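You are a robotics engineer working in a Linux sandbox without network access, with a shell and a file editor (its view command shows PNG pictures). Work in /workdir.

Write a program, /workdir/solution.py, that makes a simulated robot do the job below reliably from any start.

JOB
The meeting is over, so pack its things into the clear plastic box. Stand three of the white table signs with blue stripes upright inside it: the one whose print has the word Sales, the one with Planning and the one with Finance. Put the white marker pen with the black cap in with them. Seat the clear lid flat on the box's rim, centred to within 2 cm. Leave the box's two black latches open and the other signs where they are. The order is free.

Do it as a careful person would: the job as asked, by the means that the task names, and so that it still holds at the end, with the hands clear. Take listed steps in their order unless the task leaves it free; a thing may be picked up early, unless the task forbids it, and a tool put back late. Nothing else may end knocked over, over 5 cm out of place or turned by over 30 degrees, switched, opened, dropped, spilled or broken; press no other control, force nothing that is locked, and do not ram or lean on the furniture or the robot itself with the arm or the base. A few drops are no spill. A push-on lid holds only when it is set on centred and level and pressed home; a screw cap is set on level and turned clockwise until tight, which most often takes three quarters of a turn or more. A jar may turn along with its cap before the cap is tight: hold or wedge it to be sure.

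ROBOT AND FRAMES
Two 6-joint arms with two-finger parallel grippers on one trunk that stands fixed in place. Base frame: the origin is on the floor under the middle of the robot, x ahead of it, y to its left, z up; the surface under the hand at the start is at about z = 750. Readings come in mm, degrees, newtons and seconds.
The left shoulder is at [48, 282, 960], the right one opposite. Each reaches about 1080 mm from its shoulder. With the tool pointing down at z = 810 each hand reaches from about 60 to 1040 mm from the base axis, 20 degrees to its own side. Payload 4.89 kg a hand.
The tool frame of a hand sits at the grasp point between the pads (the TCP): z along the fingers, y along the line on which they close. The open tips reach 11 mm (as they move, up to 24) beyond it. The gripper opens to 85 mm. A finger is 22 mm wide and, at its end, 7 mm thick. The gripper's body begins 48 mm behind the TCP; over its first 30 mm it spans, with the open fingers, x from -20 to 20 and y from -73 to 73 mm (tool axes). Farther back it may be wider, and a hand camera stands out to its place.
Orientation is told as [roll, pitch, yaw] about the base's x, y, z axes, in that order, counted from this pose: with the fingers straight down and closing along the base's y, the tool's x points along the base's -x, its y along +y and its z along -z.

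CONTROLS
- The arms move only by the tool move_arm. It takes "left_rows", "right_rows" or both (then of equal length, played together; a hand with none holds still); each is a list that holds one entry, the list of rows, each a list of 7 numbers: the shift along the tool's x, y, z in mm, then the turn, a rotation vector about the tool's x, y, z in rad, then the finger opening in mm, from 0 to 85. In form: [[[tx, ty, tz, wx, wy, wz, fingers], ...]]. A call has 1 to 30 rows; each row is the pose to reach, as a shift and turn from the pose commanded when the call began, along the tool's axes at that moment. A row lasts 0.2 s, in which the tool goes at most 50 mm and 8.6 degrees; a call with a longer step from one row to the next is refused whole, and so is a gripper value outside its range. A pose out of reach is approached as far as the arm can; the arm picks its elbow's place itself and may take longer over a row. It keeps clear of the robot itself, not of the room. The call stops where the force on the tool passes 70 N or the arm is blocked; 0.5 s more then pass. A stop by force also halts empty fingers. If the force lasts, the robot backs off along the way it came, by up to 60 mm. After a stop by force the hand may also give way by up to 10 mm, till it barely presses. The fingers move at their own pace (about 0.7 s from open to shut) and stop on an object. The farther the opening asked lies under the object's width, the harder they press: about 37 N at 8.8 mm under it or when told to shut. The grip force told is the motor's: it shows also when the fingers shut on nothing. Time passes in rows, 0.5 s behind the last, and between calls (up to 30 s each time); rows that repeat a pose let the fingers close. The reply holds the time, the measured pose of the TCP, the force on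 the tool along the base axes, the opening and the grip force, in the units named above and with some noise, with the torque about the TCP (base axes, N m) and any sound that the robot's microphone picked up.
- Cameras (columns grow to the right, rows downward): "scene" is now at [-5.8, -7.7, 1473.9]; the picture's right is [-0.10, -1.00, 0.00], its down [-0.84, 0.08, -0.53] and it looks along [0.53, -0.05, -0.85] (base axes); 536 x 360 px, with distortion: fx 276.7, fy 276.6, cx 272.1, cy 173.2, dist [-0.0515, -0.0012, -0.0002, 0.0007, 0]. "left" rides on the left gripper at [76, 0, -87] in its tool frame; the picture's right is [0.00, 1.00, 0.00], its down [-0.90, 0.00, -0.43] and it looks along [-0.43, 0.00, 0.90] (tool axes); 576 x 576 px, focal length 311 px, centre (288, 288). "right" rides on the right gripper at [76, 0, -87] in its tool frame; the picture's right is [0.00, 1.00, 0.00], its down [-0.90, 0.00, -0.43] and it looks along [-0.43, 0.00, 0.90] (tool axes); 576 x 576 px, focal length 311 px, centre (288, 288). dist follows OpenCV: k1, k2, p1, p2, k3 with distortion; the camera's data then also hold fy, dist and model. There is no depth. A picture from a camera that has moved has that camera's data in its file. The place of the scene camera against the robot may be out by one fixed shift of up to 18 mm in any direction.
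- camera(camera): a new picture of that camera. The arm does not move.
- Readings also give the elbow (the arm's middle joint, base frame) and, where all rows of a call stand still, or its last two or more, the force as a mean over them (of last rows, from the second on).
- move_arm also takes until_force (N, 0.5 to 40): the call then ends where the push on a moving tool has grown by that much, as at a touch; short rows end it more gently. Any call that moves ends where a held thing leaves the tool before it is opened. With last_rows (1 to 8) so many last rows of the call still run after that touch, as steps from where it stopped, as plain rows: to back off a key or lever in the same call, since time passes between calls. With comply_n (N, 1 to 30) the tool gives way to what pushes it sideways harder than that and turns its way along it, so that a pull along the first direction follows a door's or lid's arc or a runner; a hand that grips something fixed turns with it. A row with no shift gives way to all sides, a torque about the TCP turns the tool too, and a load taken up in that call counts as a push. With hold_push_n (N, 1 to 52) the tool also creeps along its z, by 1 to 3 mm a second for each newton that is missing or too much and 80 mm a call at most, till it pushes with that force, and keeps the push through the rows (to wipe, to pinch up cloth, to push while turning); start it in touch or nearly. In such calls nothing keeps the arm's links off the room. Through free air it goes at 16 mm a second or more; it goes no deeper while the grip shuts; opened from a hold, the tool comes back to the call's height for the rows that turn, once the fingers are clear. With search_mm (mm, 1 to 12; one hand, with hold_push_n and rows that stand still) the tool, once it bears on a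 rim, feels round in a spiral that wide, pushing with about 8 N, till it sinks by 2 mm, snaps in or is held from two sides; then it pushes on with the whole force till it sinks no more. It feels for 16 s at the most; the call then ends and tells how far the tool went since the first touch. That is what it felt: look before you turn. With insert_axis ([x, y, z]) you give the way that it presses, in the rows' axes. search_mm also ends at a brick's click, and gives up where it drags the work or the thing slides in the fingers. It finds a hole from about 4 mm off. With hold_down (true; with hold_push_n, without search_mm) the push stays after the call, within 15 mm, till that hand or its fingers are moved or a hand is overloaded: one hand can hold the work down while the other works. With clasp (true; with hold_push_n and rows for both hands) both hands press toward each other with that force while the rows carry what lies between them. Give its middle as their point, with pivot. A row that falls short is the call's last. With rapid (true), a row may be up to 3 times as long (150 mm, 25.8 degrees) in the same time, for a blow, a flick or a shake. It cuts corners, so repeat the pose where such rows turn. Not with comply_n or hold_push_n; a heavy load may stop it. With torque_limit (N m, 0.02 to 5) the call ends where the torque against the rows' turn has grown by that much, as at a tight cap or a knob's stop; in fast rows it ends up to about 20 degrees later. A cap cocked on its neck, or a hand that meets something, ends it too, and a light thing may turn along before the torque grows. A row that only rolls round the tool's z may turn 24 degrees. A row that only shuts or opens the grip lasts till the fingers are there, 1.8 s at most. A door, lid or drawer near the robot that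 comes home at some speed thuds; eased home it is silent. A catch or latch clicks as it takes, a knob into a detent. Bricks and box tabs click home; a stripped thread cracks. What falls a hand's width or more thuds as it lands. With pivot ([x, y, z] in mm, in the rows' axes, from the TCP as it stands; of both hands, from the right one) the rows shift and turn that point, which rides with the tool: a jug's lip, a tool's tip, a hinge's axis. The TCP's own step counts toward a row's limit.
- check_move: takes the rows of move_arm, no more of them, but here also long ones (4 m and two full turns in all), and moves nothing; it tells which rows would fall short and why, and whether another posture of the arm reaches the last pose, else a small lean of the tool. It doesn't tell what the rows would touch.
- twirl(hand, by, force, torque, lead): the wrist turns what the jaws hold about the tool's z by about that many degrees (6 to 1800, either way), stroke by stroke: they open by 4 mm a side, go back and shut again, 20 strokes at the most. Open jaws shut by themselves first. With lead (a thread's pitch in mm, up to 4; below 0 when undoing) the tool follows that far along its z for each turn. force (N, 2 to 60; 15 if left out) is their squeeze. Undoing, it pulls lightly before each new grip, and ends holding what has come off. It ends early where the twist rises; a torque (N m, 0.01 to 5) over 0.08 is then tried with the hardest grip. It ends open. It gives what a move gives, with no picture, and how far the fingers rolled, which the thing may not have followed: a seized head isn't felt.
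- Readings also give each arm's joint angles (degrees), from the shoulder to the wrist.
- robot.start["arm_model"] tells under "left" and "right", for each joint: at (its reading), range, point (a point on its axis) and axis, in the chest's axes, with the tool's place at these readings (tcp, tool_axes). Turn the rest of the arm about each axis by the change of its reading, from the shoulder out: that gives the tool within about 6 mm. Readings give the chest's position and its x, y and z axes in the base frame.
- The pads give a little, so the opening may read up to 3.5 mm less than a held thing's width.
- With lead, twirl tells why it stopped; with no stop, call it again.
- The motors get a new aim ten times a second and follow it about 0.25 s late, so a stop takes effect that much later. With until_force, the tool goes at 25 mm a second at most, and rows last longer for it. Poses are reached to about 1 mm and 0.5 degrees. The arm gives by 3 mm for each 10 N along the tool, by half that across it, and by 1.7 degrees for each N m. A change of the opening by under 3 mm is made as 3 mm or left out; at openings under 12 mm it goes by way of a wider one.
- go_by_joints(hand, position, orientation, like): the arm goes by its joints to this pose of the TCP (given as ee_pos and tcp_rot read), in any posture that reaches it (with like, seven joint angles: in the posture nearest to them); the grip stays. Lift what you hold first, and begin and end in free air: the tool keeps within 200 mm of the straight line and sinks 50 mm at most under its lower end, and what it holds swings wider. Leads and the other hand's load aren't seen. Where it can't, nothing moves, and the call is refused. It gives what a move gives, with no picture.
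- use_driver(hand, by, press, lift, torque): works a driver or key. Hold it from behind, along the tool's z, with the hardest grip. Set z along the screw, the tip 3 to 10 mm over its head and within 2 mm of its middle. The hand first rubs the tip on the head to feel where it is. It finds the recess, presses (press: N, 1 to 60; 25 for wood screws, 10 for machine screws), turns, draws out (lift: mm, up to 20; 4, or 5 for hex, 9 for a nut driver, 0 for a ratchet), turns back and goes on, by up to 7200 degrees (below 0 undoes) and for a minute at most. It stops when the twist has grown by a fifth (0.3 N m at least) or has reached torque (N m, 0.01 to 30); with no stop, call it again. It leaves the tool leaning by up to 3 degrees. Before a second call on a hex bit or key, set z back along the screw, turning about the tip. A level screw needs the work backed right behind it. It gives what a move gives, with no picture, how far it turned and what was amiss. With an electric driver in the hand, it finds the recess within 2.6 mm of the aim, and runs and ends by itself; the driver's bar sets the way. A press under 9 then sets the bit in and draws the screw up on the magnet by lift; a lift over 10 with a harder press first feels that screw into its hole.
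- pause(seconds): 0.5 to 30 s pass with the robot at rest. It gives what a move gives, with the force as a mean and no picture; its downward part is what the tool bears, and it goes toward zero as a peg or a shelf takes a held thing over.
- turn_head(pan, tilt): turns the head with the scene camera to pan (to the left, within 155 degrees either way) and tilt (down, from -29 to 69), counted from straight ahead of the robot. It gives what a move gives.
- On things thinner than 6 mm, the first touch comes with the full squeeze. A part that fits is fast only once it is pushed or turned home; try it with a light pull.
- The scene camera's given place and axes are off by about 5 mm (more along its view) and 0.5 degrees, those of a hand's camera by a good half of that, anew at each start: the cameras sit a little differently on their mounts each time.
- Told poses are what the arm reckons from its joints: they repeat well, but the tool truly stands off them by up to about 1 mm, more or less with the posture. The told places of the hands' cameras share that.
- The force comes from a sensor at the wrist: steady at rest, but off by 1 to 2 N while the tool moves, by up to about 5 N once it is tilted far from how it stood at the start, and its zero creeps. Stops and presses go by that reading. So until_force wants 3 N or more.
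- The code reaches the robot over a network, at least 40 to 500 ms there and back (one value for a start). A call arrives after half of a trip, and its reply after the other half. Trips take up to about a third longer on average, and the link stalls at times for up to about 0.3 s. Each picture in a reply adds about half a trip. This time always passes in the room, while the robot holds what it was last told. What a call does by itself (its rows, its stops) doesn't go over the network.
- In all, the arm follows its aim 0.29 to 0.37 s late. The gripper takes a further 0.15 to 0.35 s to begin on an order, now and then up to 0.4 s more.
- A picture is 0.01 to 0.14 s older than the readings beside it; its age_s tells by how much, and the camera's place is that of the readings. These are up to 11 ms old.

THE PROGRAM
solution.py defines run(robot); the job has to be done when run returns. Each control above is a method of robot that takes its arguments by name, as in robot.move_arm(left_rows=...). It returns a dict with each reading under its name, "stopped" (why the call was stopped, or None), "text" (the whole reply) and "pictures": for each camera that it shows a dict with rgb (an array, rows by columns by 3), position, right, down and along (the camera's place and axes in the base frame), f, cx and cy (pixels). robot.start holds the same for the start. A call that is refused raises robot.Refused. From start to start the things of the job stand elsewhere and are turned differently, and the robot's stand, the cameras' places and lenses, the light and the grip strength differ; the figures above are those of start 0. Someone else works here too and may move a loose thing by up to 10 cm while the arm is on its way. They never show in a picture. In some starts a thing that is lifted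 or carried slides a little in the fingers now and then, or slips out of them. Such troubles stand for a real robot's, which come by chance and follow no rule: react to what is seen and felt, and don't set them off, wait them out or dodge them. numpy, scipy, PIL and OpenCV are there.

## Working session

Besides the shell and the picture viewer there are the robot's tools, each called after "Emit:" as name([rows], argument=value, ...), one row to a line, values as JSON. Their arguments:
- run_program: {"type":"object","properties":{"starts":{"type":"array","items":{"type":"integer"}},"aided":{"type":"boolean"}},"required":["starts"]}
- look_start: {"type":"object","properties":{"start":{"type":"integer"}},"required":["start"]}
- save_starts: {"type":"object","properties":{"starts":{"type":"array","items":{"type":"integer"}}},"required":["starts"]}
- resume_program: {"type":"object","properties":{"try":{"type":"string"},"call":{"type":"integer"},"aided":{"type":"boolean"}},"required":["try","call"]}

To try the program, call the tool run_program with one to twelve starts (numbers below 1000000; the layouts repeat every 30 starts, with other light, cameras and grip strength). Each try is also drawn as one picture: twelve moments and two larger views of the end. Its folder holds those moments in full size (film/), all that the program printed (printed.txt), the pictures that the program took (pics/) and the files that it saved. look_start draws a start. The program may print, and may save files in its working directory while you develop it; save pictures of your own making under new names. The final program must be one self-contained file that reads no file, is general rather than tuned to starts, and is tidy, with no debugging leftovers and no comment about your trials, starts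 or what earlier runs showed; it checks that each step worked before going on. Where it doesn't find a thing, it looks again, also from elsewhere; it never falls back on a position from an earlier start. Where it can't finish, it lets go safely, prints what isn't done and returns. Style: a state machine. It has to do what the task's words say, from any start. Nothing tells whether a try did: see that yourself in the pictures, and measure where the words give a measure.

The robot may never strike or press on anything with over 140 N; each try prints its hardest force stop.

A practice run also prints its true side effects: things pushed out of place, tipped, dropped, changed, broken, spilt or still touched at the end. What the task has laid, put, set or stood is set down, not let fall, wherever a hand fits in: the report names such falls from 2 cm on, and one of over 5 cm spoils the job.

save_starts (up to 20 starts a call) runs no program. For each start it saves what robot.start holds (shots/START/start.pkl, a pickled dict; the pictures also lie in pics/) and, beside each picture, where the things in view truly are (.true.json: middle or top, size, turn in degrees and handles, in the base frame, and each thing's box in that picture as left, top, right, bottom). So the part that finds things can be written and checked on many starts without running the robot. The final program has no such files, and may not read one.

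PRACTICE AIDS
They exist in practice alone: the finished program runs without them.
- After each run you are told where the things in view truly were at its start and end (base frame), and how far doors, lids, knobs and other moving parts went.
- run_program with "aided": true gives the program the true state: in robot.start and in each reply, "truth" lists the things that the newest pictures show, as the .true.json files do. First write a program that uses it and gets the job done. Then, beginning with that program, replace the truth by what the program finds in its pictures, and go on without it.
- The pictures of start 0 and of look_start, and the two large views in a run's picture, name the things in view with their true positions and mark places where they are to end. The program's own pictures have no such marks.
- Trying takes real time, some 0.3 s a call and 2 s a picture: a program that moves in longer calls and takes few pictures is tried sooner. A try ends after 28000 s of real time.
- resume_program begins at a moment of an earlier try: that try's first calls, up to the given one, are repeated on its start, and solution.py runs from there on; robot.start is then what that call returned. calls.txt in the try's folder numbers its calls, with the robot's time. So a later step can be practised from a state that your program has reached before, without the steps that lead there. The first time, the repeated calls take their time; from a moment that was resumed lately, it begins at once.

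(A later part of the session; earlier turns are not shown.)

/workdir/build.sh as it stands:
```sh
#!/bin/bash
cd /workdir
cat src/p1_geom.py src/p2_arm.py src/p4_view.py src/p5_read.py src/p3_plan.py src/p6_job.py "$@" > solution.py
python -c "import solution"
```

```bash
cd /workdir; cat src/p4_view.py
```

```text
# ---------------------------------------------------------------- pictures


def blurred(image, sigma):
    return cv2.GaussianBlur(image, (0, 0), sigma) if sigma > 0.3 else image


def ramp(value, low, high):
    return np.clip((value - low) / (high - low), 0, 1)


def contrast(image, sigma, scale):
    return np.tanh((image - blurred(image, sigma)) / scale)


def marks(xs, ys, zs, weight):
    """A grid of points that share a weight."""
    return lattice(xs, ys, zs, weight / (len(xs) * len(ys) * len(zs)))


def rings(half, profile):
    """Weighted points on rings, each given by its inset from an outline, its corner radius, height and weight."""
    out = []
    for inset, corner, z, weight in profile:
        points = round_rectangle(half[0] - inset, half[1] - inset, corner, 12)[0]
        out.append(np.c_[points, np.tile([z, weight / len(points)], (len(points), 1))])
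    return np.concatenate(out)


def pad_edges():
    """Light and dark points beside the edges of both open pads, in the tool frame."""
    pad, edges = np.linspace(-20, 8, 12), []
    for side in (-1, 1):
        for xs, y, zs, weight in (([-10], 42.8, pad, 0.1), (np.linspace(-7, 7, 8), 42.8, [11.9], 0.1),
                                  ([11], 44.4, pad, -0.1), ([11], 49.0, pad[:6], 0.05)):
            edges += [marks(xs, [side * (y - 0.7)], zs, weight), marks(xs, [side * (y + 0.7)], zs, -weight)]
    return np.concatenate(edges)


def sign_pattern():
    stripes, paper, parts = [14, 93, 100], [24, 36, 70, 84], []
    for side in (-1, 1):
        half, end, beyond = side * np.linspace(5, 95, 13), [side * 94], [side * 103]
        parts += [("violet", np.r_[marks(half, [0], stripes, 0.5), marks(half, [0], [30, 78, 114], -0.5),
                                   marks(end, [0], stripes, 0.15), marks(beyond, [0], stripes, -0.15)]),
                  ("light", np.r_[marks(half, [0], paper, 0.5), marks(half, [0], stripes, -0.5),
                                  marks(end, [0], paper, 0.15), marks(beyond, [0], paper, -0.15)])]
    return parts


def pen_pattern():
    """Both sides of the barrel, its two ends, and the cap, beside which a shadow may lie."""
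    body, cap, across, axis = np.linspace(-63, 17, 13), np.linspace(26, 62, 7), [-5, 0, 5], [PEN_RADIUS]
    parts = [np.r_[marks(body, [0, side * 6], axis, 0.9), marks(body, [side * 13], axis, -0.9)] for side in (-1, 1)]
    parts += [np.r_[marks([-63], across, axis, 0.7), marks([-71], across, axis, -0.7)],
              np.r_[marks([17], across, axis, 0.5), marks([25], across, axis, -0.5)]]
    return [("white", part) for part in parts] + [
        ("light", np.r_[marks(cap, [-6, -2, 2, 6], axis, -0.9), marks(cap, [-14, 14], axis, 0.9)])]


def outline_pattern():
    """The four sides of the lid, hazy within and clear without."""
    points, normals = round_rectangle(*LID_HALF, 35, 36)
    inner, outer = (np.c_[points + beyond * normals, np.tile([8, weight], (len(points), 1))]
                    for beyond, weight in ((-7, 2 / len(points)), (9, -2 / len(points))))
    return [np.r_[pair] for pair in zip(np.array_split(inner, 4), np.array_split(outer, 4))]


def screen_pattern():
    along = np.linspace(-360, 360, 40)
    edges = [marks(along, [0], [SCREEN_LOW + 4, SCREEN_TOP - 4], 1),
             marks(along, [0], [SCREEN_LOW - 4, SCREEN_TOP + 4], -1)]
    for z in np.linspace(SCREEN_LOW + 10, SCREEN_TOP - 20, 12):
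        end = 404 - (z - SCREEN_LOW) / 6
        edges += [marks([4 - end, end - 4], [0], [z], 0.05), marks([-4 - end, end + 4], [0], [z], -0.05)]
    return [("pink", np.concatenate(edges))]


# A pattern is a list of parts. Each part names a cue and the points (x, y, z, weight) at which
# that cue is expected to be high (weight above zero) or low.
PATTERNS = {
    "box": [("line", rings(RIM_HALF, [
        (38, 15, 2, 0.2), (30, 22, 2, -0.08), (46, 12, 2, -0.08), (59, 15, 2, 0.14), (17.5, 26, 112, 0.16),
        (2, 36, 130, 0.12), (4, 35, 142, 0.14), (-2, 39, 142, -0.08)]))],
    "lid": [("line", rings(LID_HALF, [
        (-4, 40, 12, -0.16), (1.5, 35, 11, 0.2), (18.5, 28, 14, -0.08), (24, 26, 14, 0.14),
        (29, 24, 3.5, 0.18), (35, 20, 4, -0.08), (51, 14, 4.5, 0.16)]))],
    "outline": [("haze", part) for part in outline_pattern()],
    "sign": sign_pattern(), "pen": pen_pattern(), "screen": screen_pattern(), "hand": [("grey", pad_edges())]}


# The cues by which things are found, from the logarithms of red, green and blue.
CUES = {
    "grey": lambda r, g, b: r + g + b,
    "line": lambda r, g, b: contrast(blurred(b - 0.5 * r, 0.6), 3, 0.025),
    "haze": lambda r, g, b: contrast(blurred(b - 0.5 * r, 1.5), 14, 0.05),
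    "violet": lambda r, g, b: contrast(blurred(r - 2 * g + b, 0.8), 8, 0.2),
    "light": lambda r, g, b: contrast((r + g + b) / 3, 8, 0.3),
    "white": lambda r, g, b: contrast(
        cv2.morphologyEx((4 * b + g - 2 * r) / 3, cv2.MORPH_OPEN, np.ones((5, 5))), 14, 0.5),
    "pink": lambda r, g, b: ramp(blurred(r - 2 * g + b, 1.5), 0.0, 0.07) * ramp(r - b, 0.05, 0.2)}


@functools.lru_cache(56)
def cue_map(view, cue, sigma):
    return blurred(cue_map(view, cue, 0), sigma) if sigma else view.cue(cue) * view.free


class View:
    """A picture with its camera, and the part of it that is free to be used."""

    def __init__(self, picture, arm, with_hand=False):
        self.arm = arm
        self.told = camera_frame(picture)
        self.focal = picture["f"]
        self.centre = np.array([picture["cx"], picture["cy"]]) - 0.5
        self.rgb = picture["rgb"]
        self.free = np.ones(self.rgb.shape[:2], np.float32)
        if not with_hand:
            hand = np.r_[hand_balls(arm.width, arm.mount[:3, 3])[:-2], finger_balls(arm.width)]
            self.hide(apply(inverse(arm.mount @ arm.lens_error), hand[:, :3]), hand[:, 3] + 3)

    @property
    def frame(self):
        return self.told @ self.arm.lens_error

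    @property
    def eye(self):
        return self.frame[:3, 3]

    def pixels(self, local):
        """Columns and rows of points that are given in the camera's frame."""
        scale = self.focal / np.maximum(local[..., 2], 1e-3)
        return (np.float32(np.clip(local[..., 0] * scale + self.centre[0], -3000, 3000)),
                np.float32(np.clip(local[..., 1] * scale + self.centre[1], -3000, 3000)))

    def hide(self, centres, radii):
        """Blank the part of the picture that these balls cover."""
        rows, columns = np.mgrid[1:self.free.shape[0]:3, 1:self.free.shape[1]:3]
        rays = np.dstack([columns - self.centre[0], rows - self.centre[1], np.full(rows.shape, self.focal)])
        rays /= np.linalg.norm(rays, axis=2, keepdims=True)
        tangents = np.sqrt(np.maximum((centres ** 2).sum(1) - radii ** 2, 0))
        clear = [(row @ centres.T < tangents).all(1) for row in rays]
        self.free *= cv2.resize(np.float32(clear), self.free.shape[::-1])

    def without(self, signs):
        """A copy of the view in which the printed faces of these signs are blanked."""
        view = copy.copy(self)
        view.free = self.free.copy()
        for sign in signs:
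            face = lattice(np.linspace(-SIGN_HALF, SIGN_HALF, 9), [0], np.linspace(8, SIGN_TOP + 2, 5), 0)
            local = apply(inverse(self.frame) @ sign.frame, face[:, :3])
            local = local[local[:, 2] > 30]
            if len(local):
                cv2.fillConvexPoly(view.free, cv2.convexHull(np.int32(np.c_[self.pixels(local)].round())), 0)
        view.free = cv2.erode(view.free, np.ones((3, 3)))
        return view

    def cue(self, name):
        return CUES[name](*cv2.split(np.log(blurred(np.float32(self.rgb), 0.6) + 10)))

    def map(self, cue, sigma):
        """The cue smoothed by so many pixels, zero where the picture is blanked."""
        return cue_map(self, cue, min(round(2 * sigma) / 2, 8))

    def read(self, image, local):
        return cv2.remap(image, *self.pixels(local), cv2.INTER_LINEAR, borderValue=0)

    def scale(self, point):
        """Pixels to the millimetre at this point."""
        return self.focal / max(np.linalg.norm(point - self.eye), 100)

    def match(self, kind, local_frames, sigma):
        """How well each part of the kind's pattern fits at each of these frames, given in the camera's frame."""
        turns, places = local_frames[:, :3, :3].transpose(0, 2, 1), local_frames[:, None, :3, 3]
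        return np.array([self.read(self.map(cue, sigma), points[:, :3] @ turns + places) @ points[:, 3]
                         for cue, points in PATTERNS[kind]])

    def evidence(self, thing):
        return self.match(thing.kind, (inverse(self.frame) @ thing.frame)[None], 0)[:, 0]

    def shares(self, thing):
        """How much of each part of the thing's pattern lies in the picture."""
        frame = inverse(self.frame) @ thing.frame
        return np.array([np.average(self.read(self.free, apply(frame, points[:, :3])[None])[0],
                                    weights=np.abs(points[:, 3])) for _, points in PATTERNS[thing.kind]])

    def legibility(self, sign):
        return legibility(self.eye, sign) * self.focal

    def readable(self, sign):
        return self.legibility(sign) > 0.5 and self.shares(sign).min() > 0.95


def legibility(eye, sign):
    """The angle in radians under which a millimetre up the sign's face is seen."""
    eye = apply(inverse(sign.frame), eye) - [0, 0, SIGN_TOP / 2]
    return abs(eye[1]) / (eye @ eye)


# ---------------------------------------------------------------- finding things

FLAT, FREE = (0, 1, 5), (0, 1, 2, 3, 4, 5)
LENS_TURN = 0.12
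YAW_STEP = {"box": 2, "lid": 2, "sign": 4, "pen": 8, "screen": 1}
PROOF = {"box": 0.42, "lid": 0.38, "sign": 0.33, "pen": 0.3, "screen": 0.8}


def nudges(steps, degrees):
    """Frames for small steps: three shifts in mm, three turns in units of so many degrees."""
    frames = np.tile(np.eye(4), (len(steps), 1, 1))
    frames[:, :3, :3] = Rotation.from_rotvec(steps[:, 3:] * degrees, degrees=True).as_matrix()
    frames[:, :3, 3] = steps[:, :3]
    return frames


def sightings(views, things):
    return [(view, thing) for thing in things for view in views if view.shares(thing).mean() > 0.05]


def fit(pairs, things, blurs, freedom=FLAT, arms=()):
    """Move the things to where their patterns fit best in the views paired with them, from coarse to fine.

    For the arms that are given, the error of the camera's place is fitted along with them.
    """
    probes = np.r_[np.zeros((1, 6)), 0.25 * np.eye(6), -0.25 * np.eye(6)]
    movers = [*things, *arms]
    mask = np.array([np.isin(range(6), freedom)] * len(things) + [np.ones(6)] * len(arms))
    spring = np.array([np.zeros(6)] * len(things) + [[0.001, 0.001, 0.0003, 0.004, 0.004, 0.004]] * len(arms))

    def placed(mover, step):
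        if mover in arms:
            return nudges(step + probes, LENS_TURN)
        centre = shift(*mover.middle)
        return centre @ nudges(step + probes, 50 / EXTENTS[mover.kind]) @ inverse(centre) @ mover.frame

    def cost(flat, blur):
        steps = flat.reshape(-1, 6)
        frames = {mover: placed(mover, step) for mover, step in zip(movers, steps)}
        total, slope = np.sum(spring * steps ** 2), 2 * spring * steps
        for view, thing in pairs:
            cameras = inverse(view.told @ frames.get(view.arm, view.arm.lens_error[None]))
            own = frames.get(thing, thing.frame[None])
            scores = view.match(thing.kind, np.r_[cameras[0] @ own, cameras[1:] @ own[0]],
                                blur * view.scale(thing.middle)).mean(0)
            total -= scores[0]
            changes = scores[1:].reshape(-1, 2, 6)
            for mover, (more, less) in zip([m for m in (thing, view.arm) if m in frames], changes):
                slope[movers.index(mover)] -= 2 * (more - less)
        return 30 * total, 30 * (slope * mask).ravel()

    flat = np.array([np.zeros(6)] * len(things) + [arm.lens_steps for arm in arms]).ravel()
    for blur in blurs:
        flat = optimize.minimize(cost, flat, (blur,), "L-BFGS-B", jac=True,
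                                 options={"maxiter": 30, "maxfun": 45, "ftol": 1e-5}).x
    for mover, step in zip(movers, flat.reshape(-1, 6)):
        if mover in arms:
            mover.lens_steps, mover.lens_error = step, placed(mover, step)[0]
        else:
            mover.frame = placed(mover, step)[0]


def calibrate(arm, pictures):
    """Find the error of the camera's place from the open pads, which stand out in the mean of its pictures."""
    view = View(dict(pictures[0], rgb=np.mean([picture["rgb"] for picture in pictures], 0)), arm, with_hand=True)
    hand = Thing("hand", view.told @ inverse(arm.mount))
    steps = np.array([(x, y, z, 0, 0, 0) for x in np.arange(-7, 7.1) for y in np.arange(-7, 7.1)
                      for z in np.arange(-14, 14.1, 2)])
    arm.lens_steps = steps[np.argmax(view.match("hand", inverse(arm.mount @ nudges(steps, LENS_TURN)), 2)[0])]
    fit([(view, hand)], [], (0.5, 0.2), arms=[arm])
    return view, hand


def agreement(parts):
    """One score for the parts of a pattern, in which the weakest counts most."""
    return 0.3 * np.mean(parts, 0) + 0.7 * np.min(parts, 0)


def sweep(views, kind, rest, region, count, cell=4.0):
    """The best places in the region (x from, x to, y from, y to) for a thing that rests in this attitude."""
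    parts = [(cue, apply(rest, points[:, :3]), points[:, 3]) for cue, points in PATTERNS[kind]]
    rim = int(max(np.hypot(*places[:, :2].T).max() for _, places, _ in parts) / cell) + 2
    xs, ys = (np.arange(low - rim * cell, high + rim * cell, cell) for low, high in (region[:2], region[2:]))
    grid = np.stack(np.meshgrid(xs, ys, 0.0, indexing="ij"), -1)[:, :, 0].astype(np.float32)
    shape = [fft.next_fast_len(len(steps), True) for steps in (xs, ys)]

    @functools.cache
    def layer(cue, z):
        """The spectrum of the cue as the views show it on a level plane."""
        image = 0
        for view in views:
            local = (grid + np.float32([0, 0, z] - view.eye)) @ np.float32(view.frame[:3, :3])
            image = image + view.read(view.map(cue, 0.45 * cell * view.focal / max(view.eye[2] - z, 100)), local)
        return fft.rfft2(image, shape)

    def correlate(cue, places, weights):
        levels, total = np.round(places[:, 2] / 6), 0
        for level in np.unique(levels):
            chosen, kernel = levels == level, np.zeros(shape, np.float32)
            np.add.at(kernel, tuple(-np.round(places[chosen, :2].T / cell).astype(int)), weights[chosen])
            total = total + layer(cue, round(places[chosen, 2].mean())) * fft.rfft2(kernel)
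        return fft.irfft2(total, shape)[rim:len(xs) - rim, rim:len(ys) - rim]

    yaws = range(0, 360 if kind == "pen" or lean(rest) > 1 else 180, YAW_STEP[kind])
    best, best_yaw = -np.inf, 0
    for yaw in range(80, 101) if kind == "screen" else yaws:
        score = agreement([correlate(cue, apply(turn("z", yaw), places), weights) for cue, places, weights in parts])
        best, best_yaw = np.maximum(best, score), np.where(score > best, yaw, best_yaw)
    peaks = np.argwhere(best == ndimage.maximum_filter(best, int(36 / cell)))
    peaks = peaks[np.argsort(-best[tuple(peaks.T)])[:count]]
    return [Thing(kind, standing(xs[i + rim], ys[j + rim], best_yaw[i, j], 0) @ rest) for i, j in peaks]


def strength(views, thing):
    """How well the thing is seen at its frame. What the views cannot show of it counts as nearly proven."""
    shown = sum(view.shares(thing) * (min(1.0, view.legibility(thing) / 0.4) if thing.kind == "sign" else 1)
                for view in views)
    unseen = np.maximum(0, 1 - shown)
    evidence = sum(view.evidence(thing) for view in views) + 0.75 * PROOF[thing.kind] * unseen
    return float(agreement(evidence / (shown + unseen)))


def support(views, thing):
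    return float(agreement(sum(view.evidence(thing) for view in views)))


def displacement(a, b):
    """How far the points of one thing lie at most from those of another of its kind."""
    return float(spatial.KDTree(a.points()).query(b.points())[0].max())


def settle(views, thing):
    """Fit the thing as it rests. If the lid fits clearly better tilted or raised, take that instead."""
    pairs = sightings(views, [thing])
    fit(pairs, [thing], (2.5, 0.8))
    if thing.kind == "lid":
        free = Thing("lid", thing.frame)
        fit([(view, free) for view, _ in pairs], [free], (4, 1.5, 0.5), FREE)
        change = displacement(Thing("lid", attitude(free.frame)), Thing("lid", attitude(thing.frame)))
        if change > 5 and free.lowest > DESK - 10 and support(views, free) > 1.1 * support(views, thing):
            thing.frame = free.frame


def spot(views, kind, rests, region, known=(), count=2):
    """Things of this kind that the views show in the region, other than the known ones; the surest first."""
    def fresh(thing, others):
        return all(other.distance(thing.middle[None])[0] > 14 for other in others if other.kind == kind)

    found = []
    for rest in rests:
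        for thing in [t for t in sweep(views, kind, rest, region, count + 2 * len(known)) if fresh(t, known)][:count]:
            settle(views, thing)
            found.append(thing)
    kept = []
    for thing in sorted(found, key=lambda thing: -support(views, thing)):
        if fresh(thing, [*known, *kept]):
            kept.append(thing)
    return kept


def spread(count, *ranges):
    """For each range so many values, that together fill the ranges evenly."""
    steps = np.sqrt([2, 3, 5, 7, 11, 13])
    return [low + (high - low) * (np.arange(count) * step % 1) for (low, high), step in zip(ranges, steps)]


def leaning_lids(box, count=200000):
    """Frames, spread evenly, of a lid that stands on the desk with its edge and leans on the box."""
    bearing, slope, spin, aside, slack = spread(count, (0, 360), (18, 42), (0, 180), (-260, 260), (-25, 15))

    def reach(half, angle):
        return np.abs(np.c_[np.cos(np.radians(angle)), np.sin(np.radians(angle))]) @ np.subtract(half, 35) + 35

    height = reach(LID_HALF, spin) * np.sin(np.radians(slope))
    out = reach(RIM_HALF, bearing) + (BOX_RIM - height) / np.tan(np.radians(slope)) + slack
    frames = np.tile(np.eye(4), (count, 1, 1))
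    frames[:, :3, :3] = Rotation.from_euler("ZYZ", np.c_[bearing, slope, spin], degrees=True).as_matrix()
    frames[:, :3, 3] = Rotation.from_euler("z", bearing[:, None], degrees=True).apply(np.c_[out, aside, height])
    return box.frame @ frames


def tumbled_signs(views, region, count=100000):
    """Frames of a sign in any attitude that has a stripe where two or more of the views show violet."""
    grid = np.float32(np.mgrid[region[0]:region[1]:5, region[2]:region[3]:5, DESK + 3:DESK + 230:5])
    grid = np.moveaxis(grid, 0, -1).reshape(-1, grid.shape[-1], 3)
    violet = np.sort([view.read(view.map("violet", 1.5), (grid - np.float32(view.eye)) @ np.float32(view.frame[:3, :3]))
                      for view in views], 0)
    points = grid.reshape(-1, 3)[np.argsort(-(violet[-2] + 0.5 * violet[:-2].clip(0).sum(0)).ravel())[:3000]]
    random = np.random.default_rng(0)
    a, b = points[random.integers(len(points), size=(2, 4 * count))]
    length = np.linalg.norm(b - a, axis=1, keepdims=True)
    chosen = np.flatnonzero((length > 90) & (length < 2 * SIGN_HALF))[:count]
    a, b, length = a[chosen], b[chosen], length[chosen]
    x = (b - a) / length
    y = np.cross(x, random.normal(size=x.shape))
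    y /= np.linalg.norm(y, axis=1, keepdims=True)
    z = np.cross(x, y)
    along = random.uniform(-1, 1, length.shape) * (SIGN_HALF - length / 2)
    frames = np.tile(np.eye(4), (len(x), 1, 1))
    frames[:, :3] = np.stack([x, y, z, (a + b) / 2 + along * x - random.choice([14, 96.5], length.shape) * z], 2)
    return frames


def upended(views, sign):
    """The sign with its top and its foot changed over, which looks much the same."""
    other = Thing("sign", sign.frame @ shift(z=SIGN_TOP + 3.5) @ turn("x", 180))
    fit(sightings(views, [other]), [other], (1.5, 0.5), FREE if len(views) > 1 else FLAT)
    return other


def sift(views, kind, pattern, frames, count=6):
    """Narrow many frames down to a few things: keep those that fit best, scatter more round them, and so on."""
    if not len(frames):
        return []
    random, middle, centre = np.random.default_rng(0), frames[:, :3, 3].mean(0), shift(z=HEIGHTS[kind] / 2)
    for keep, scatter in ((400, 8), (150, 6), (80, 4), (40, 3), (25, 2), (count, 0)):
        scores = np.concatenate([
            agreement(sum(view.match(pattern, inverse(view.frame) @ part, 0.6 * scatter * view.scale(middle))
                          for view in views)) for part in np.array_split(frames, 1 + len(frames) // 3000)])
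        frames = frames[np.argsort(-scores)[:20 * keep]]
        cells = np.round(np.c_[frames[:, :3, 3], EXTENTS[kind] * frames[:, :3, 0],
                               HEIGHTS[kind] * frames[:, :3, 2]] / 30)
        frames = frames[np.sort(np.unique(cells, axis=0, return_index=True)[1])[:keep]]
        if scatter:
            steps = np.r_[np.zeros((1, 6)), random.normal(0, scatter, (12000 // keep, 6))]
            frames = (frames[:, None] @ (centre @ nudges(steps, 60 / EXTENTS[kind]) @ inverse(centre))).reshape(-1, 4, 4)
    things = [Thing(kind, frame) for frame in frames]
    for thing in things:
        fit(sightings(views, [thing]), [thing], (1.5, 0.5), FREE)
    return things


def distinct(views, found, known):
    """Those of the found signs whose support does not come from the pixels of known or surer ones."""
    kept = []
    for sign in found:
        rest = [view.without([*known, *kept]) for view in views]
        if support(rest, sign) > 0.25 and strength(views, sign) > 0.22:
            kept.append(sign)
    return kept


def attitude(frame):
    """The frame without its level place and its heading."""
    return turn("z", -heading(frame)) @ shift(*-frame[:2, 3]) @ frame


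def around(thing, radius):
    x, y = thing.place[:2]
    return x - radius, x + radius, y - radius, y + radius


def fallen_rests(kind):
    """The common attitudes in which a thing comes to rest after a fall."""
    desk = shift(z=DESK)
    if kind == "sign":
        return [desk, desk @ tipped(SIGN_LYING)]
    if kind == "lid":
        perched = shift(z=DESK + LID_SEAT + 7)
        return [desk, shift(z=DESK + LID_SEAT), shift(z=DESK + BOX_RIM + 4),
                perched @ turn("x", 3), perched @ turn("y", 2.5)]
    return [desk]
```

```bash
cd /workdir; ./build.sh dev/trace.py && echo ok
```

```text
ok
```

Emit:
run_program(starts=[41,42,43,44,45,46,47,48,49,50,51,52], aided=true)

```text
start 41: the program ran to its end; ended at 545 s after 320 calls; force stops 0; side effects: none; picture: runs/037_start41/film.png
truly, at the start (base frame, mm): table sign middle [746.0, -240.0, 804.0], turned -72.0 degrees; storage box top [519.0, 221.0, 754.0], turned -89.0 degrees; table sign middle [355.0, -584.0, 804.0], turned -65.0 degrees; table sign middle [293.0, 280.0, 804.0], turned 80.0 degrees; marker pen middle [458.0, 530.0, 759.0], turned -90.0 degrees; clear box lid middle [430.0, -210.0, 758.0], turned 8.0 degrees; rim of the clear storage box top [519.0, 221.0, 881.0], turned -89.0 degrees; right latch of the clear box middle [521.0, 13.0, 860.0], turned to 158.0 degrees (shut 0.0, open 158.0); clear storage box middle [519.0, 221.0, 822.0], turned -89.0 degrees; left latch of the clear box middle [517.0, 429.0, 860.0], turned to 158.0 degrees (shut 0.0, open 158.0); power bank middle [796.0, -391.0, 917.0], turned -133.0 degrees; earbud case lid middle [745.0, -462.0, 937.0], turned to -0.0 degrees (shut 0.0, open 100.0); earbud case middle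 [745.0, -462.0, 916.0], turned -70.0 degrees; canister flap middle [856.0, -441.0, 1032.0], turned to -0.0 degrees (shut 0.0, open 130.0); yellow canister lid middle [855.0, -442.0, 1020.0], turned -123.0 degrees; wipes canister middle [855.0, -442.0, 963.0], turned -123.0 degrees
truly, at the end (base frame, mm): table sign middle [517.0, 256.0, 808.0], turned 91.0 degrees; storage box top [519.0, 221.0, 754.0], turned -89.0 degrees; table sign middle [582.0, 240.0, 808.0], turned -90.0 degrees; table sign middle [456.0, 254.0, 808.0], turned 91.0 degrees; marker pen middle [511.0, 109.0, 764.0], turned -90.0 degrees; clear box lid middle [430.0, -210.0, 758.0], turned 8.0 degrees; rim of the clear storage box top [519.0, 221.0, 881.0], turned -89.0 degrees; left latch of the clear box middle [517.0, 429.0, 860.0], turned to 158.0 degrees (shut 0.0, open 158.0); earbud case lid middle [745.0, -462.0, 937.0], turned to -0.0 degrees (shut 0.0, open 100.0); earbud case middle [745.0, -462.0, 916.0], turned -70.0 degrees; table sign middle [600.0, 700.0, 804.0], turned -76.0 degrees
truly, parts that move: right latch of the clear box turns from 0 (shut) to 158 (open) degrees: 158 at the start, 158 to 158 on the way, 158 at the end; left latch of the clear box turns from 0 (shut) to 158 (open) degrees: 158 at the start, 158 to 158 on the way, 158 at the end; earbud case lid turns from 0 (shut) to 100 (open) degrees: -0 at the start, -0 to -0 on the way, -0 at the end; canister flap turns from 0 (shut) to 130 (open) degrees: -0 at the start, -0 to -0 on the way, -0 at the end; right cable flap turns from 0 (shut) to 100 (open) degrees: -0 at the start, -0 to -0 on the way, -0 at the end; right pedestal top drawer slides from 0 (shut) to 360 (open) mm: 0 at the start, 0 to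 0 on the way, 0 at the end
Setback in PLAN: can't multiply sequence by non-int of type 'numpy.bool'
Setback in PLAN: can't multiply sequence by non-int of type 'numpy.bool'
Setback in PLAN: can't multiply sequence by non-int of type 'numpy.bool'
Setback in PLAN: can't multiply sequence by non-int of type 'numpy.bool'
Setback in PLAN: can't multiply sequence by non-int of type 'numpy.bool'
Setback in PLAN: can't multiply sequence by non-int of type 'numpy.bool'
Setback in PLAN: can't multiply sequence by non-int of type 'numpy.bool'
Setback in PLAN: can't multiply sequence by non-int of type 'numpy.bool'
Setback in PLAN: can't multiply sequence by non-int of type 'numpy.bool'
Setback in PLAN: can't multiply sequence by non-int of type 'numpy.bool'
Setback in PLAN: can't multiply sequence by non-int of type 'numpy.bool'
Setback in PLAN: can't multiply sequence by non-int of type 'numpy.bool'
Not done: the lid is not seated on the box.

start 42: the program ran to its end; ended at 675 s after 317 calls; force stops 0; side effects: none; picture: runs/037_start42/film.png
truly, at the start (base frame, mm): table sign middle [837.0, -146.0, 804.0], turned 102.0 degrees; storage box top [619.0, 121.0, 754.0], turned -89.0 degrees; table sign middle [692.0, -636.0, 804.0], turned 60.0 degrees; table sign middle [375.0, 53.0, 804.0], turned -113.0 degrees; marker pen middle [558.0, 430.0, 759.0], turned -90.0 degrees; clear box lid middle [467.0, -337.0, 758.0], turned 8.0 degrees; rim of the clear storage box top [619.0, 121.0, 881.0], turned -89.0 degrees; right latch of the clear box middle [621.0, -87.0, 860.0], turned to 158.0 degrees (shut 0.0, open 158.0); earbud case lid middle [845.0, -562.0, 937.0], turned to -0.0 degrees (shut 0.0, open 100.0); power bank middle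 [896.0, -491.0, 917.0], turned -133.0 degrees; earbud case middle [845.0, -562.0, 916.0], turned -70.0 degrees; left latch of the clear box middle [617.0, 329.0, 860.0], turned to 158.0 degrees (shut 0.0, open 158.0); clear storage box middle [619.0, 121.0, 822.0], turned -89.0 degrees; wipes canister middle [955.0, -542.0, 963.0], turned -123.0 degrees
truly, at the end (base frame, mm): table sign middle [619.0, 157.0, 808.0], turned 91.0 degrees; storage box top [619.0, 121.0, 754.0], turned -89.0 degrees; table sign middle [554.0, 156.0, 808.0], turned 91.0 degrees; table sign middle [683.0, 157.0, 808.0], turned -90.0 degrees; marker pen middle [611.0, 12.0, 764.0], turned -89.0 degrees; clear box lid middle [467.0, -337.0, 758.0], turned 8.0 degrees; rim of the clear storage box top [619.0, 121.0, 881.0], turned -89.0 degrees; left latch of the clear box middle [617.0, 329.0, 860.0], turned to 158.0 degrees (shut 0.0, open 158.0)
truly, parts that move: right latch of the clear box turns from 0 (shut) to 158 (open) degrees: 158 at the start, 158 to 158 on the way, 158 at the end; earbud case lid turns from 0 (shut) to 100 (open) degrees: -0 at the start, -0 to -0 on the way, -0 at the end; left latch of the clear box turns from 0 (shut) to 158 (open) degrees: 158 at the start, 158 to 158 on the way, 158 at the end; right cable flap turns from 0 (shut) to 100 (open) degrees: -0 at the start, -0 to -0 on the way, -0 at the end; right pedestal top drawer slides from 0 (shut) to 360 (open) mm: 0 at the start, 0 to 0 on the way, 0 at the end
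Setback in PLAN: can't multiply sequence by non-int of type 'numpy.bool'
Setback in PLAN: can't multiply sequence by non-int of type 'numpy.bool'
Setback in PLAN: can't multiply sequence by non-int of type 'numpy.bool'
Setback in PLAN: can't multiply sequence by non-int of type 'numpy.bool'
Setback in PLAN: can't multiply sequence by non-int of type 'numpy.bool'
Setback in PLAN: can't multiply sequence by non-int of type 'numpy.bool'
Setback in PLAN: can't multiply sequence by non-int of type 'numpy.bool'
Setback in PLAN: can't multiply sequence by non-int of type 'numpy.bool'
Setback in PLAN: can't multiply sequence by non-int of type 'numpy.bool'
Setback in PLAN: can't multiply sequence by non-int of type 'numpy.bool'
Setback in PLAN: can't multiply sequence by non-int of type 'numpy.bool'
Setback in PLAN: can't multiply sequence by non-int of type 'numpy.bool'
Not done: the lid is not seated on the box.

start 43: the program ran to its end; ended at 715 s after 328 calls; force stops 0; side effects: sign tipped; sign on the floor; sign was dropped, not set down; table sign was let fall 76 cm into its place; picture: runs/037_start43/film.png
truly, at the start (base frame, mm): table sign middle [761.0, -330.0, 804.0], turned -67.0 degrees; storage box top [569.0, 122.0, 754.0], turned -89.0 degrees; table sign middle [464.0, -573.0, 804.0], turned -162.0 degrees; table sign middle [326.0, 187.0, 804.0], turned -107.0 degrees; marker pen middle [508.0, 430.0, 759.0], turned -90.0 degrees; clear box lid middle [429.0, -303.0, 758.0], turned 8.0 degrees; rim of the clear storage box top [569.0, 122.0, 881.0], turned -89.0 degrees; left latch of the clear box middle [567.0, 330.0, 860.0], turned to 158.0 degrees (shut 0.0, open 158.0); right latch of the clear box middle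 [571.0, -87.0, 860.0], turned to 158.0 degrees (shut 0.0, open 158.0); clear storage box middle [569.0, 122.0, 822.0], turned -89.0 degrees; black marker pen cap middle [561.0, 430.0, 760.0], turned -90.0 degrees
truly, at the end (base frame, mm): table sign middle [569.0, 87.0, 808.0], turned -89.0 degrees; storage box top [569.0, 121.0, 754.0], turned -89.0 degrees; table sign middle [631.0, 91.0, 808.0], turned -90.0 degrees; table sign middle [169.0, 240.0, 43.0], turned -109.0 degrees; marker pen middle [558.0, 237.0, 764.0], turned -89.0 degrees; clear box lid middle [429.0, -303.0, 758.0], turned 8.0 degrees; rim of the clear storage box top [569.0, 121.0, 881.0], turned -89.0 degrees; left latch of the clear box middle [567.0, 330.0, 860.0], turned to 158.0 degrees (shut 0.0, open 158.0); table sign middle [650.0, 600.0, 804.0], turned -76.0 degrees; earbud case lid middle [796.0, -561.0, 937.0], turned to -0.0 degrees (shut 0.0, open 100.0)
truly, parts that move: left latch of the clear box turns from 0 (shut) to 158 (open) degrees: 158 at the start, 158 to 158 on the way, 158 at the end; right latch of the clear box turns from 0 (shut) to 158 (open) degrees: 158 at the start, 158 to 158 on the way, 158 at the end; earbud case lid turns from 0 (shut) to 100 (open) degrees: -0 at the start, -0 to -0 on the way, -0 at the end; canister flap turns from 0 (shut) to 130 (open) degrees: -0 at the start, -0 to -0 on the way, -0 at the end; right cable flap turns from 0 (shut) to 100 (open) degrees: -0 at the start, -0 to -0 on the way, -0 at the end; right pedestal top drawer slides from 0 (shut) to 360 (open) mm: 0 at the start, 0 to 0 on the way, 0 at the end; drawer key turns from 0 (shut) to 90 (open) degrees: 90 at the start, 90 to 90 on the way, 90 at the end
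Setback in TAKE: the Finance slipped out of the fingers
Not done: the Finance sign is not standing in the box; the lid is not seated on the box.

start 44: the program ran to its end; ended at 400 s after 239 calls; force stops 0; side effects: none; picture: runs/037_start44/film.png
truly, at the start (base frame, mm): table sign middle [752.0, -350.0, 804.0], turned 99.0 degrees; storage box top [569.0, 121.0, 754.0], turned -89.0 degrees; table sign middle [441.0, -711.0, 804.0], turned 27.0 degrees; table sign middle [309.0, 146.0, 804.0], turned 62.0 degrees; marker pen middle [508.0, 430.0, 759.0], turned -90.0 degrees; clear box lid middle [410.0, -387.0, 758.0], turned 8.0 degrees; rim of the clear storage box top [569.0, 121.0, 881.0], turned -89.0 degrees; right latch of the clear box middle [571.0, -87.0, 860.0], turned to 158.0 degrees (shut 0.0, open 158.0); clear storage box middle [569.0, 121.0, 822.0], turned -89.0 degrees; power bank middle [846.0, -491.0, 917.0], turned -133.0 degrees; earbud case lid middle [795.0, -562.0, 937.0], turned to -0.0 degrees (shut 0.0, open 100.0); left latch of the clear box middle [567.0, 329.0, 860.0], turned to 158.0 degrees (shut 0.0, open 158.0); earbud case middle [795.0, -562.0, 916.0], turned -70.0 degrees; canister flap middle [906.0, -541.0, 1032.0], turned to -0.0 degrees (shut 0.0, open 130.0); yellow canister lid middle [905.0, -542.0, 1020.0], turned -123.0 degrees
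truly, at the end (base frame, mm): table sign middle [568.0, 156.0, 808.0], turned 90.0 degrees; storage box top [569.0, 121.0, 754.0], turned -89.0 degrees; table sign middle [633.0, 155.0, 808.0], turned 91.0 degrees; table sign middle [504.0, 155.0, 808.0], turned 90.0 degrees; marker pen middle [559.0, 12.0, 764.0], turned -90.0 degrees; clear box lid middle [410.0, -387.0, 758.0], turned 8.0 degrees; rim of the clear storage box top [569.0, 121.0, 881.0], turned -89.0 degrees; left latch of the clear box middle [567.0, 329.0, 860.0], turned to 158.0 degrees (shut 0.0, open 158.0); table sign middle [650.0, 600.0, 804.0], turned -76.0 degrees
truly, parts that move: right latch of the clear box turns from 0 (shut) to 158 (open) degrees: 158 at the start, 158 to 158 on the way, 158 at the end; earbud case lid turns from 0 (shut) to 100 (open) degrees: -0 at the start, -0 to -0 on the way, -0 at the end; left latch of the clear box turns from 0 (shut) to 158 (open) degrees: 158 at the start, 158 to 158 on the way, 158 at the end; canister flap turns from 0 (shut) to 130 (open) degrees: -0 at the start, -0 to -0 on the way, -0 at the end; right cable flap turns from 0 (shut) to 100 (open) degrees: -0 at the start, -0 to -0 on the way, -0 at the end; right pedestal top drawer slides from 0 (shut) to 360 (open) mm: 0 at the start, 0 to 0 on the way, 0 at the end
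Setback in PLAN: can't multiply sequence by non-int of type 'numpy.bool'
Setback in PLAN: can't multiply sequence by non-int of type 'numpy.bool'
Setback in PLAN: can't multiply sequence by non-int of type 'numpy.bool'
Setback in PLAN: can't multiply sequence by non-int of type 'numpy.bool'
Setback in PLAN: can't multiply sequence by non-int of type 'numpy.bool'
Setback in PLAN: can't multiply sequence by non-int of type 'numpy.bool'
Setback in PLAN: can't multiply sequence by non-int of type 'numpy.bool'
Setback in PLAN: can't multiply sequence by non-int of type 'numpy.bool'
Setback in PLAN: can't multiply sequence by non-int of type 'numpy.bool'
Setback in PLAN: can't multiply sequence by non-int of type 'numpy.bool'
Setback in PLAN: can't multiply sequence by non-int of type 'numpy.bool'
Setback in PLAN: can't multiply sequence by non-int of type 'numpy.bool'
Not done: the lid is not seated on the box.

start 45: the program ran to its end; ended at 640 s after 321 calls; force stops 0; side effects: none; picture: runs/037_start45/film.png
truly, at the start (base frame, mm): table sign middle [761.0, -280.0, 804.0], turned -67.0 degrees; storage box top [562.0, 183.0, 754.0], turned -96.0 degrees; table sign middle [629.0, -634.0, 804.0], turned -171.0 degrees; table sign middle [314.0, 101.0, 804.0], turned -89.0 degrees; marker pen middle [508.0, 480.0, 759.0], turned -90.0 degrees; clear box lid middle [466.0, -230.0, 758.0], turned 8.0 degrees; rim of the clear storage box top [562.0, 183.0, 881.0], turned -96.0 degrees; left latch of the clear box middle [582.0, 390.0, 860.0], turned to 158.0 degrees (shut 0.0, open 158.0); clear storage box middle [562.0, 183.0, 822.0], turned -96.0 degrees; right latch of the clear box middle [542.0, -24.0, 860.0], turned to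 158.0 degrees (shut 0.0, open 158.0); black marker pen cap middle [561.0, 480.0, 760.0], turned -90.0 degrees
truly, at the end (base frame, mm): table sign middle [565.0, 219.0, 808.0], turned -96.0 degrees; storage box top [562.0, 183.0, 754.0], turned -96.0 degrees; table sign middle [502.0, 221.0, 808.0], turned -95.0 degrees; table sign middle [631.0, 213.0, 808.0], turned -96.0 degrees; marker pen middle [541.0, 72.0, 764.0], turned 84.0 degrees; clear box lid middle [466.0, -230.0, 758.0], turned 8.0 degrees; rim of the clear storage box top [562.0, 183.0, 881.0], turned -96.0 degrees; left latch of the clear box middle [582.0, 390.0, 860.0], turned to 158.0 degrees (shut 0.0, open 158.0); table sign middle [650.0, 650.0, 804.0], turned -76.0 degrees
truly, parts that move: left latch of the clear box turns from 0 (shut) to 158 (open) degrees: 158 at the start, 158 to 158 on the way, 158 at the end; right latch of the clear box turns from 0 (shut) to 158 (open) degrees: 158 at the start, 158 to 158 on the way, 158 at the end; earbud case lid turns from 0 (shut) to 100 (open) degrees: -0 at the start, -0 to -0 on the way, -0 at the end; canister flap turns from 0 (shut) to 130 (open) degrees: -0 at the start, -0 to -0 on the way, -0 at the end; right cable flap turns from 0 (shut) to 100 (open) degrees: -0 at the start, -0 to -0 on the way, -0 at the end; right pedestal top drawer slides from 0 (shut) to 360 (open) mm: 0 at the start, 0 to 0 on the way, 0 at the end; drawer key turns from 0 (shut) to 90 (open) degrees: 90 at the start, 90 to 90 on the way, 90 at the end
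Setback in PLAN: can't multiply sequence by non-int of type 'numpy.bool'
Setback in PLAN: can't multiply sequence by non-int of type 'numpy.bool'
Setback in PLAN: can't multiply sequence by non-int of type 'numpy.bool'
Setback in PLAN: can't multiply sequence by non-int of type 'numpy.bool'
Setback in PLAN: can't multiply sequence by non-int of type 'numpy.bool'
Setback in PLAN: can't multiply sequence by non-int of type 'numpy.bool'
Setback in PLAN: can't multiply sequence by non-int of type 'numpy.bool'
Setback in PLAN: can't multiply sequence by non-int of type 'numpy.bool'
Setback in PLAN: can't multiply sequence by non-int of type 'numpy.bool'
Setback in PLAN: can't multiply sequence by non-int of type 'numpy.bool'
Setback in PLAN: can't multiply sequence by non-int of type 'numpy.bool'
Setback in PLAN: can't multiply sequence by non-int of type 'numpy.bool'
Not done: the lid is not seated on the box.

start 46: the program ran to its end; ended at 557 s after 271 calls; force stops 0; side effects: none; picture: runs/037_start46/film.png
truly, at the start (base frame, mm): table sign middle [713.0, -364.0, 804.0], turned 86.0 degrees; storage box top [614.0, 192.0, 754.0], turned -96.0 degrees; table sign middle [429.0, -608.0, 804.0], turned 134.0 degrees; table sign middle [351.0, 100.0, 804.0], turned -94.0 degrees; marker pen middle [508.0, 480.0, 759.0], turned -90.0 degrees; clear box lid middle [410.0, -267.0, 758.0], turned 8.0 degrees; rim of the clear storage box top [614.0, 192.0, 881.0], turned -96.0 degrees; left latch of the clear box middle [637.0, 399.0, 860.0], turned to 158.0 degrees (shut 0.0, open 158.0); right latch of the clear box middle [591.0, -15.0, 860.0], turned to 158.0 degrees (shut 0.0, open 158.0); clear storage box middle [614.0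, 192.0, 822.0], turned -96.0 degrees; power bank middle [846.0, -441.0, 917.0], turned -133.0 degrees; black marker pen cap middle [561.0, 480.0, 760.0], turned -90.0 degrees; earbud case lid middle [795.0, -512.0, 937.0], turned to -0.0 degrees (shut 0.0, open 100.0); earbud case middle [795.0, -512.0, 916.0], turned -70.0 degrees
truly, at the end (base frame, mm): table sign middle [683.0, 219.0, 808.0], turned 83.0 degrees; storage box top [614.0, 192.0, 754.0], turned -96.0 degrees; table sign middle [555.0, 236.0, 808.0], turned 84.0 degrees; table sign middle [620.0, 226.0, 808.0], turned -96.0 degrees; marker pen middle [591.0, 84.0, 764.0], turned -96.0 degrees; clear box lid middle [410.0, -267.0, 758.0], turned 8.0 degrees; rim of the clear storage box top [614.0, 192.0, 881.0], turned -96.0 degrees; left latch of the clear box middle [637.0, 399.0, 860.0], turned to 158.0 degrees (shut 0.0, open 158.0); table sign middle [650.0, 650.0, 804.0], turned -76.0 degrees
truly, parts that move: left latch of the clear box turns from 0 (shut) to 158 (open) degrees: 158 at the start, 158 to 158 on the way, 158 at the end; right latch of the clear box turns from 0 (shut) to 158 (open) degrees: 158 at the start, 158 to 158 on the way, 158 at the end; earbud case lid turns from 0 (shut) to 100 (open) degrees: -0 at the start, -0 to -0 on the way, -0 at the end; canister flap turns from 0 (shut) to 130 (open) degrees: -0 at the start, -0 to -0 on the way, -0 at the end; right cable flap turns from 0 (shut) to 100 (open) degrees: -0 at the start, -0 to -0 on the way, -0 at the end; power bank button slides from 0 (shut) to 1 (open) mm: -0 at the start, -0 to -0 on the way, -0 at the end; right pedestal top drawer slides from 0 (shut) to 360 (open) mm: 0 at the start, 0 to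 0 on the way, 0 at the end
Setback in TAKE: the Sales slipped out of the fingers
Setback in PLAN: can't multiply sequence by non-int of type 'numpy.bool'
Setback in PLAN: can't multiply sequence by non-int of type 'numpy.bool'
Setback in PLAN: can't multiply sequence by non-int of type 'numpy.bool'
Setback in PLAN: can't multiply sequence by non-int of type 'numpy.bool'
Setback in PLAN: can't multiply sequence by non-int of type 'numpy.bool'
Setback in PLAN: can't multiply sequence by non-int of type 'numpy.bool'
Setback in PLAN: can't multiply sequence by non-int of type 'numpy.bool'
Setback in PLAN: can't multiply sequence by non-int of type 'numpy.bool'
Setback in PLAN: can't multiply sequence by non-int of type 'numpy.bool'
Setback in PLAN: can't multiply sequence by non-int of type 'numpy.bool'
Setback in PLAN: can't multiply sequence by non-int of type 'numpy.bool'
Setback in PLAN: can't multiply sequence by non-int of type 'numpy.bool'
Not done: the lid is not seated on the box.

start 47: the program ran to its end; ended at 569 s after 321 calls; force stops 0; side effects: none; picture: runs/037_start47/film.png
truly, at the start (base frame, mm): table sign middle [761.0, -230.0, 804.0], turned -67.0 degrees; storage box top [569.0, 221.0, 754.0], turned -89.0 degrees; table sign middle [466.0, -586.0, 804.0], turned 112.0 degrees; table sign middle [362.0, 171.0, 804.0], turned 82.0 degrees; marker pen middle [508.0, 530.0, 759.0], turned -90.0 degrees; clear box lid middle [426.0, -252.0, 758.0], turned 8.0 degrees; rim of the clear storage box top [569.0, 221.0, 881.0], turned -89.0 degrees; left latch of the clear box middle [567.0, 430.0, 860.0], turned to 158.0 degrees (shut 0.0, open 158.0); clear storage box middle [569.0, 221.0, 822.0], turned -89.0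 degrees; right latch of the clear box middle [571.0, 13.0, 860.0], turned to 158.0 degrees (shut 0.0, open 158.0); black marker pen cap middle [561.0, 530.0, 760.0], turned -90.0 degrees
truly, at the end (base frame, mm): table sign middle [570.0, 254.0, 808.0], turned 91.0 degrees; storage box top [569.0, 222.0, 754.0], turned -89.0 degrees; table sign middle [636.0, 255.0, 808.0], turned 91.0 degrees; table sign middle [506.0, 257.0, 808.0], turned 91.0 degrees; marker pen middle [560.0, 111.0, 764.0], turned -89.0 degrees; clear box lid middle [426.0, -252.0, 758.0], turned 8.0 degrees; rim of the clear storage box top [569.0, 222.0, 881.0], turned -89.0 degrees; left latch of the clear box middle [567.0, 430.0, 860.0], turned to 158.0 degrees (shut 0.0, open 158.0)
truly, parts that move: left latch of the clear box turns from 0 (shut) to 158 (open) degrees: 158 at the start, 158 to 158 on the way, 158 at the end; right latch of the clear box turns from 0 (shut) to 158 (open) degrees: 158 at the start, 158 to 158 on the way, 158 at the end; earbud case lid turns from 0 (shut) to 100 (open) degrees: -0 at the start, -0 to -0 on the way, -0 at the end; canister flap turns from 0 (shut) to 130 (open) degrees: -0 at the start, -0 to -0 on the way, -0 at the end; right cable flap turns from 0 (shut) to 100 (open) degrees: -0 at the start, -0 to -0 on the way, -0 at the end; drawer key turns from 0 (shut) to 90 (open) degrees: 90 at the start, 90 to 90 on the way, 90 at the end; right pedestal top drawer slides from 0 (shut) to 360 (open) mm: 0 at the start, 0 to 0 on the way, 0 at the end
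Setback in PLAN: can't multiply sequence by non-int of type 'numpy.bool'
Setback in PLAN: can't multiply sequence by non-int of type 'numpy.bool'
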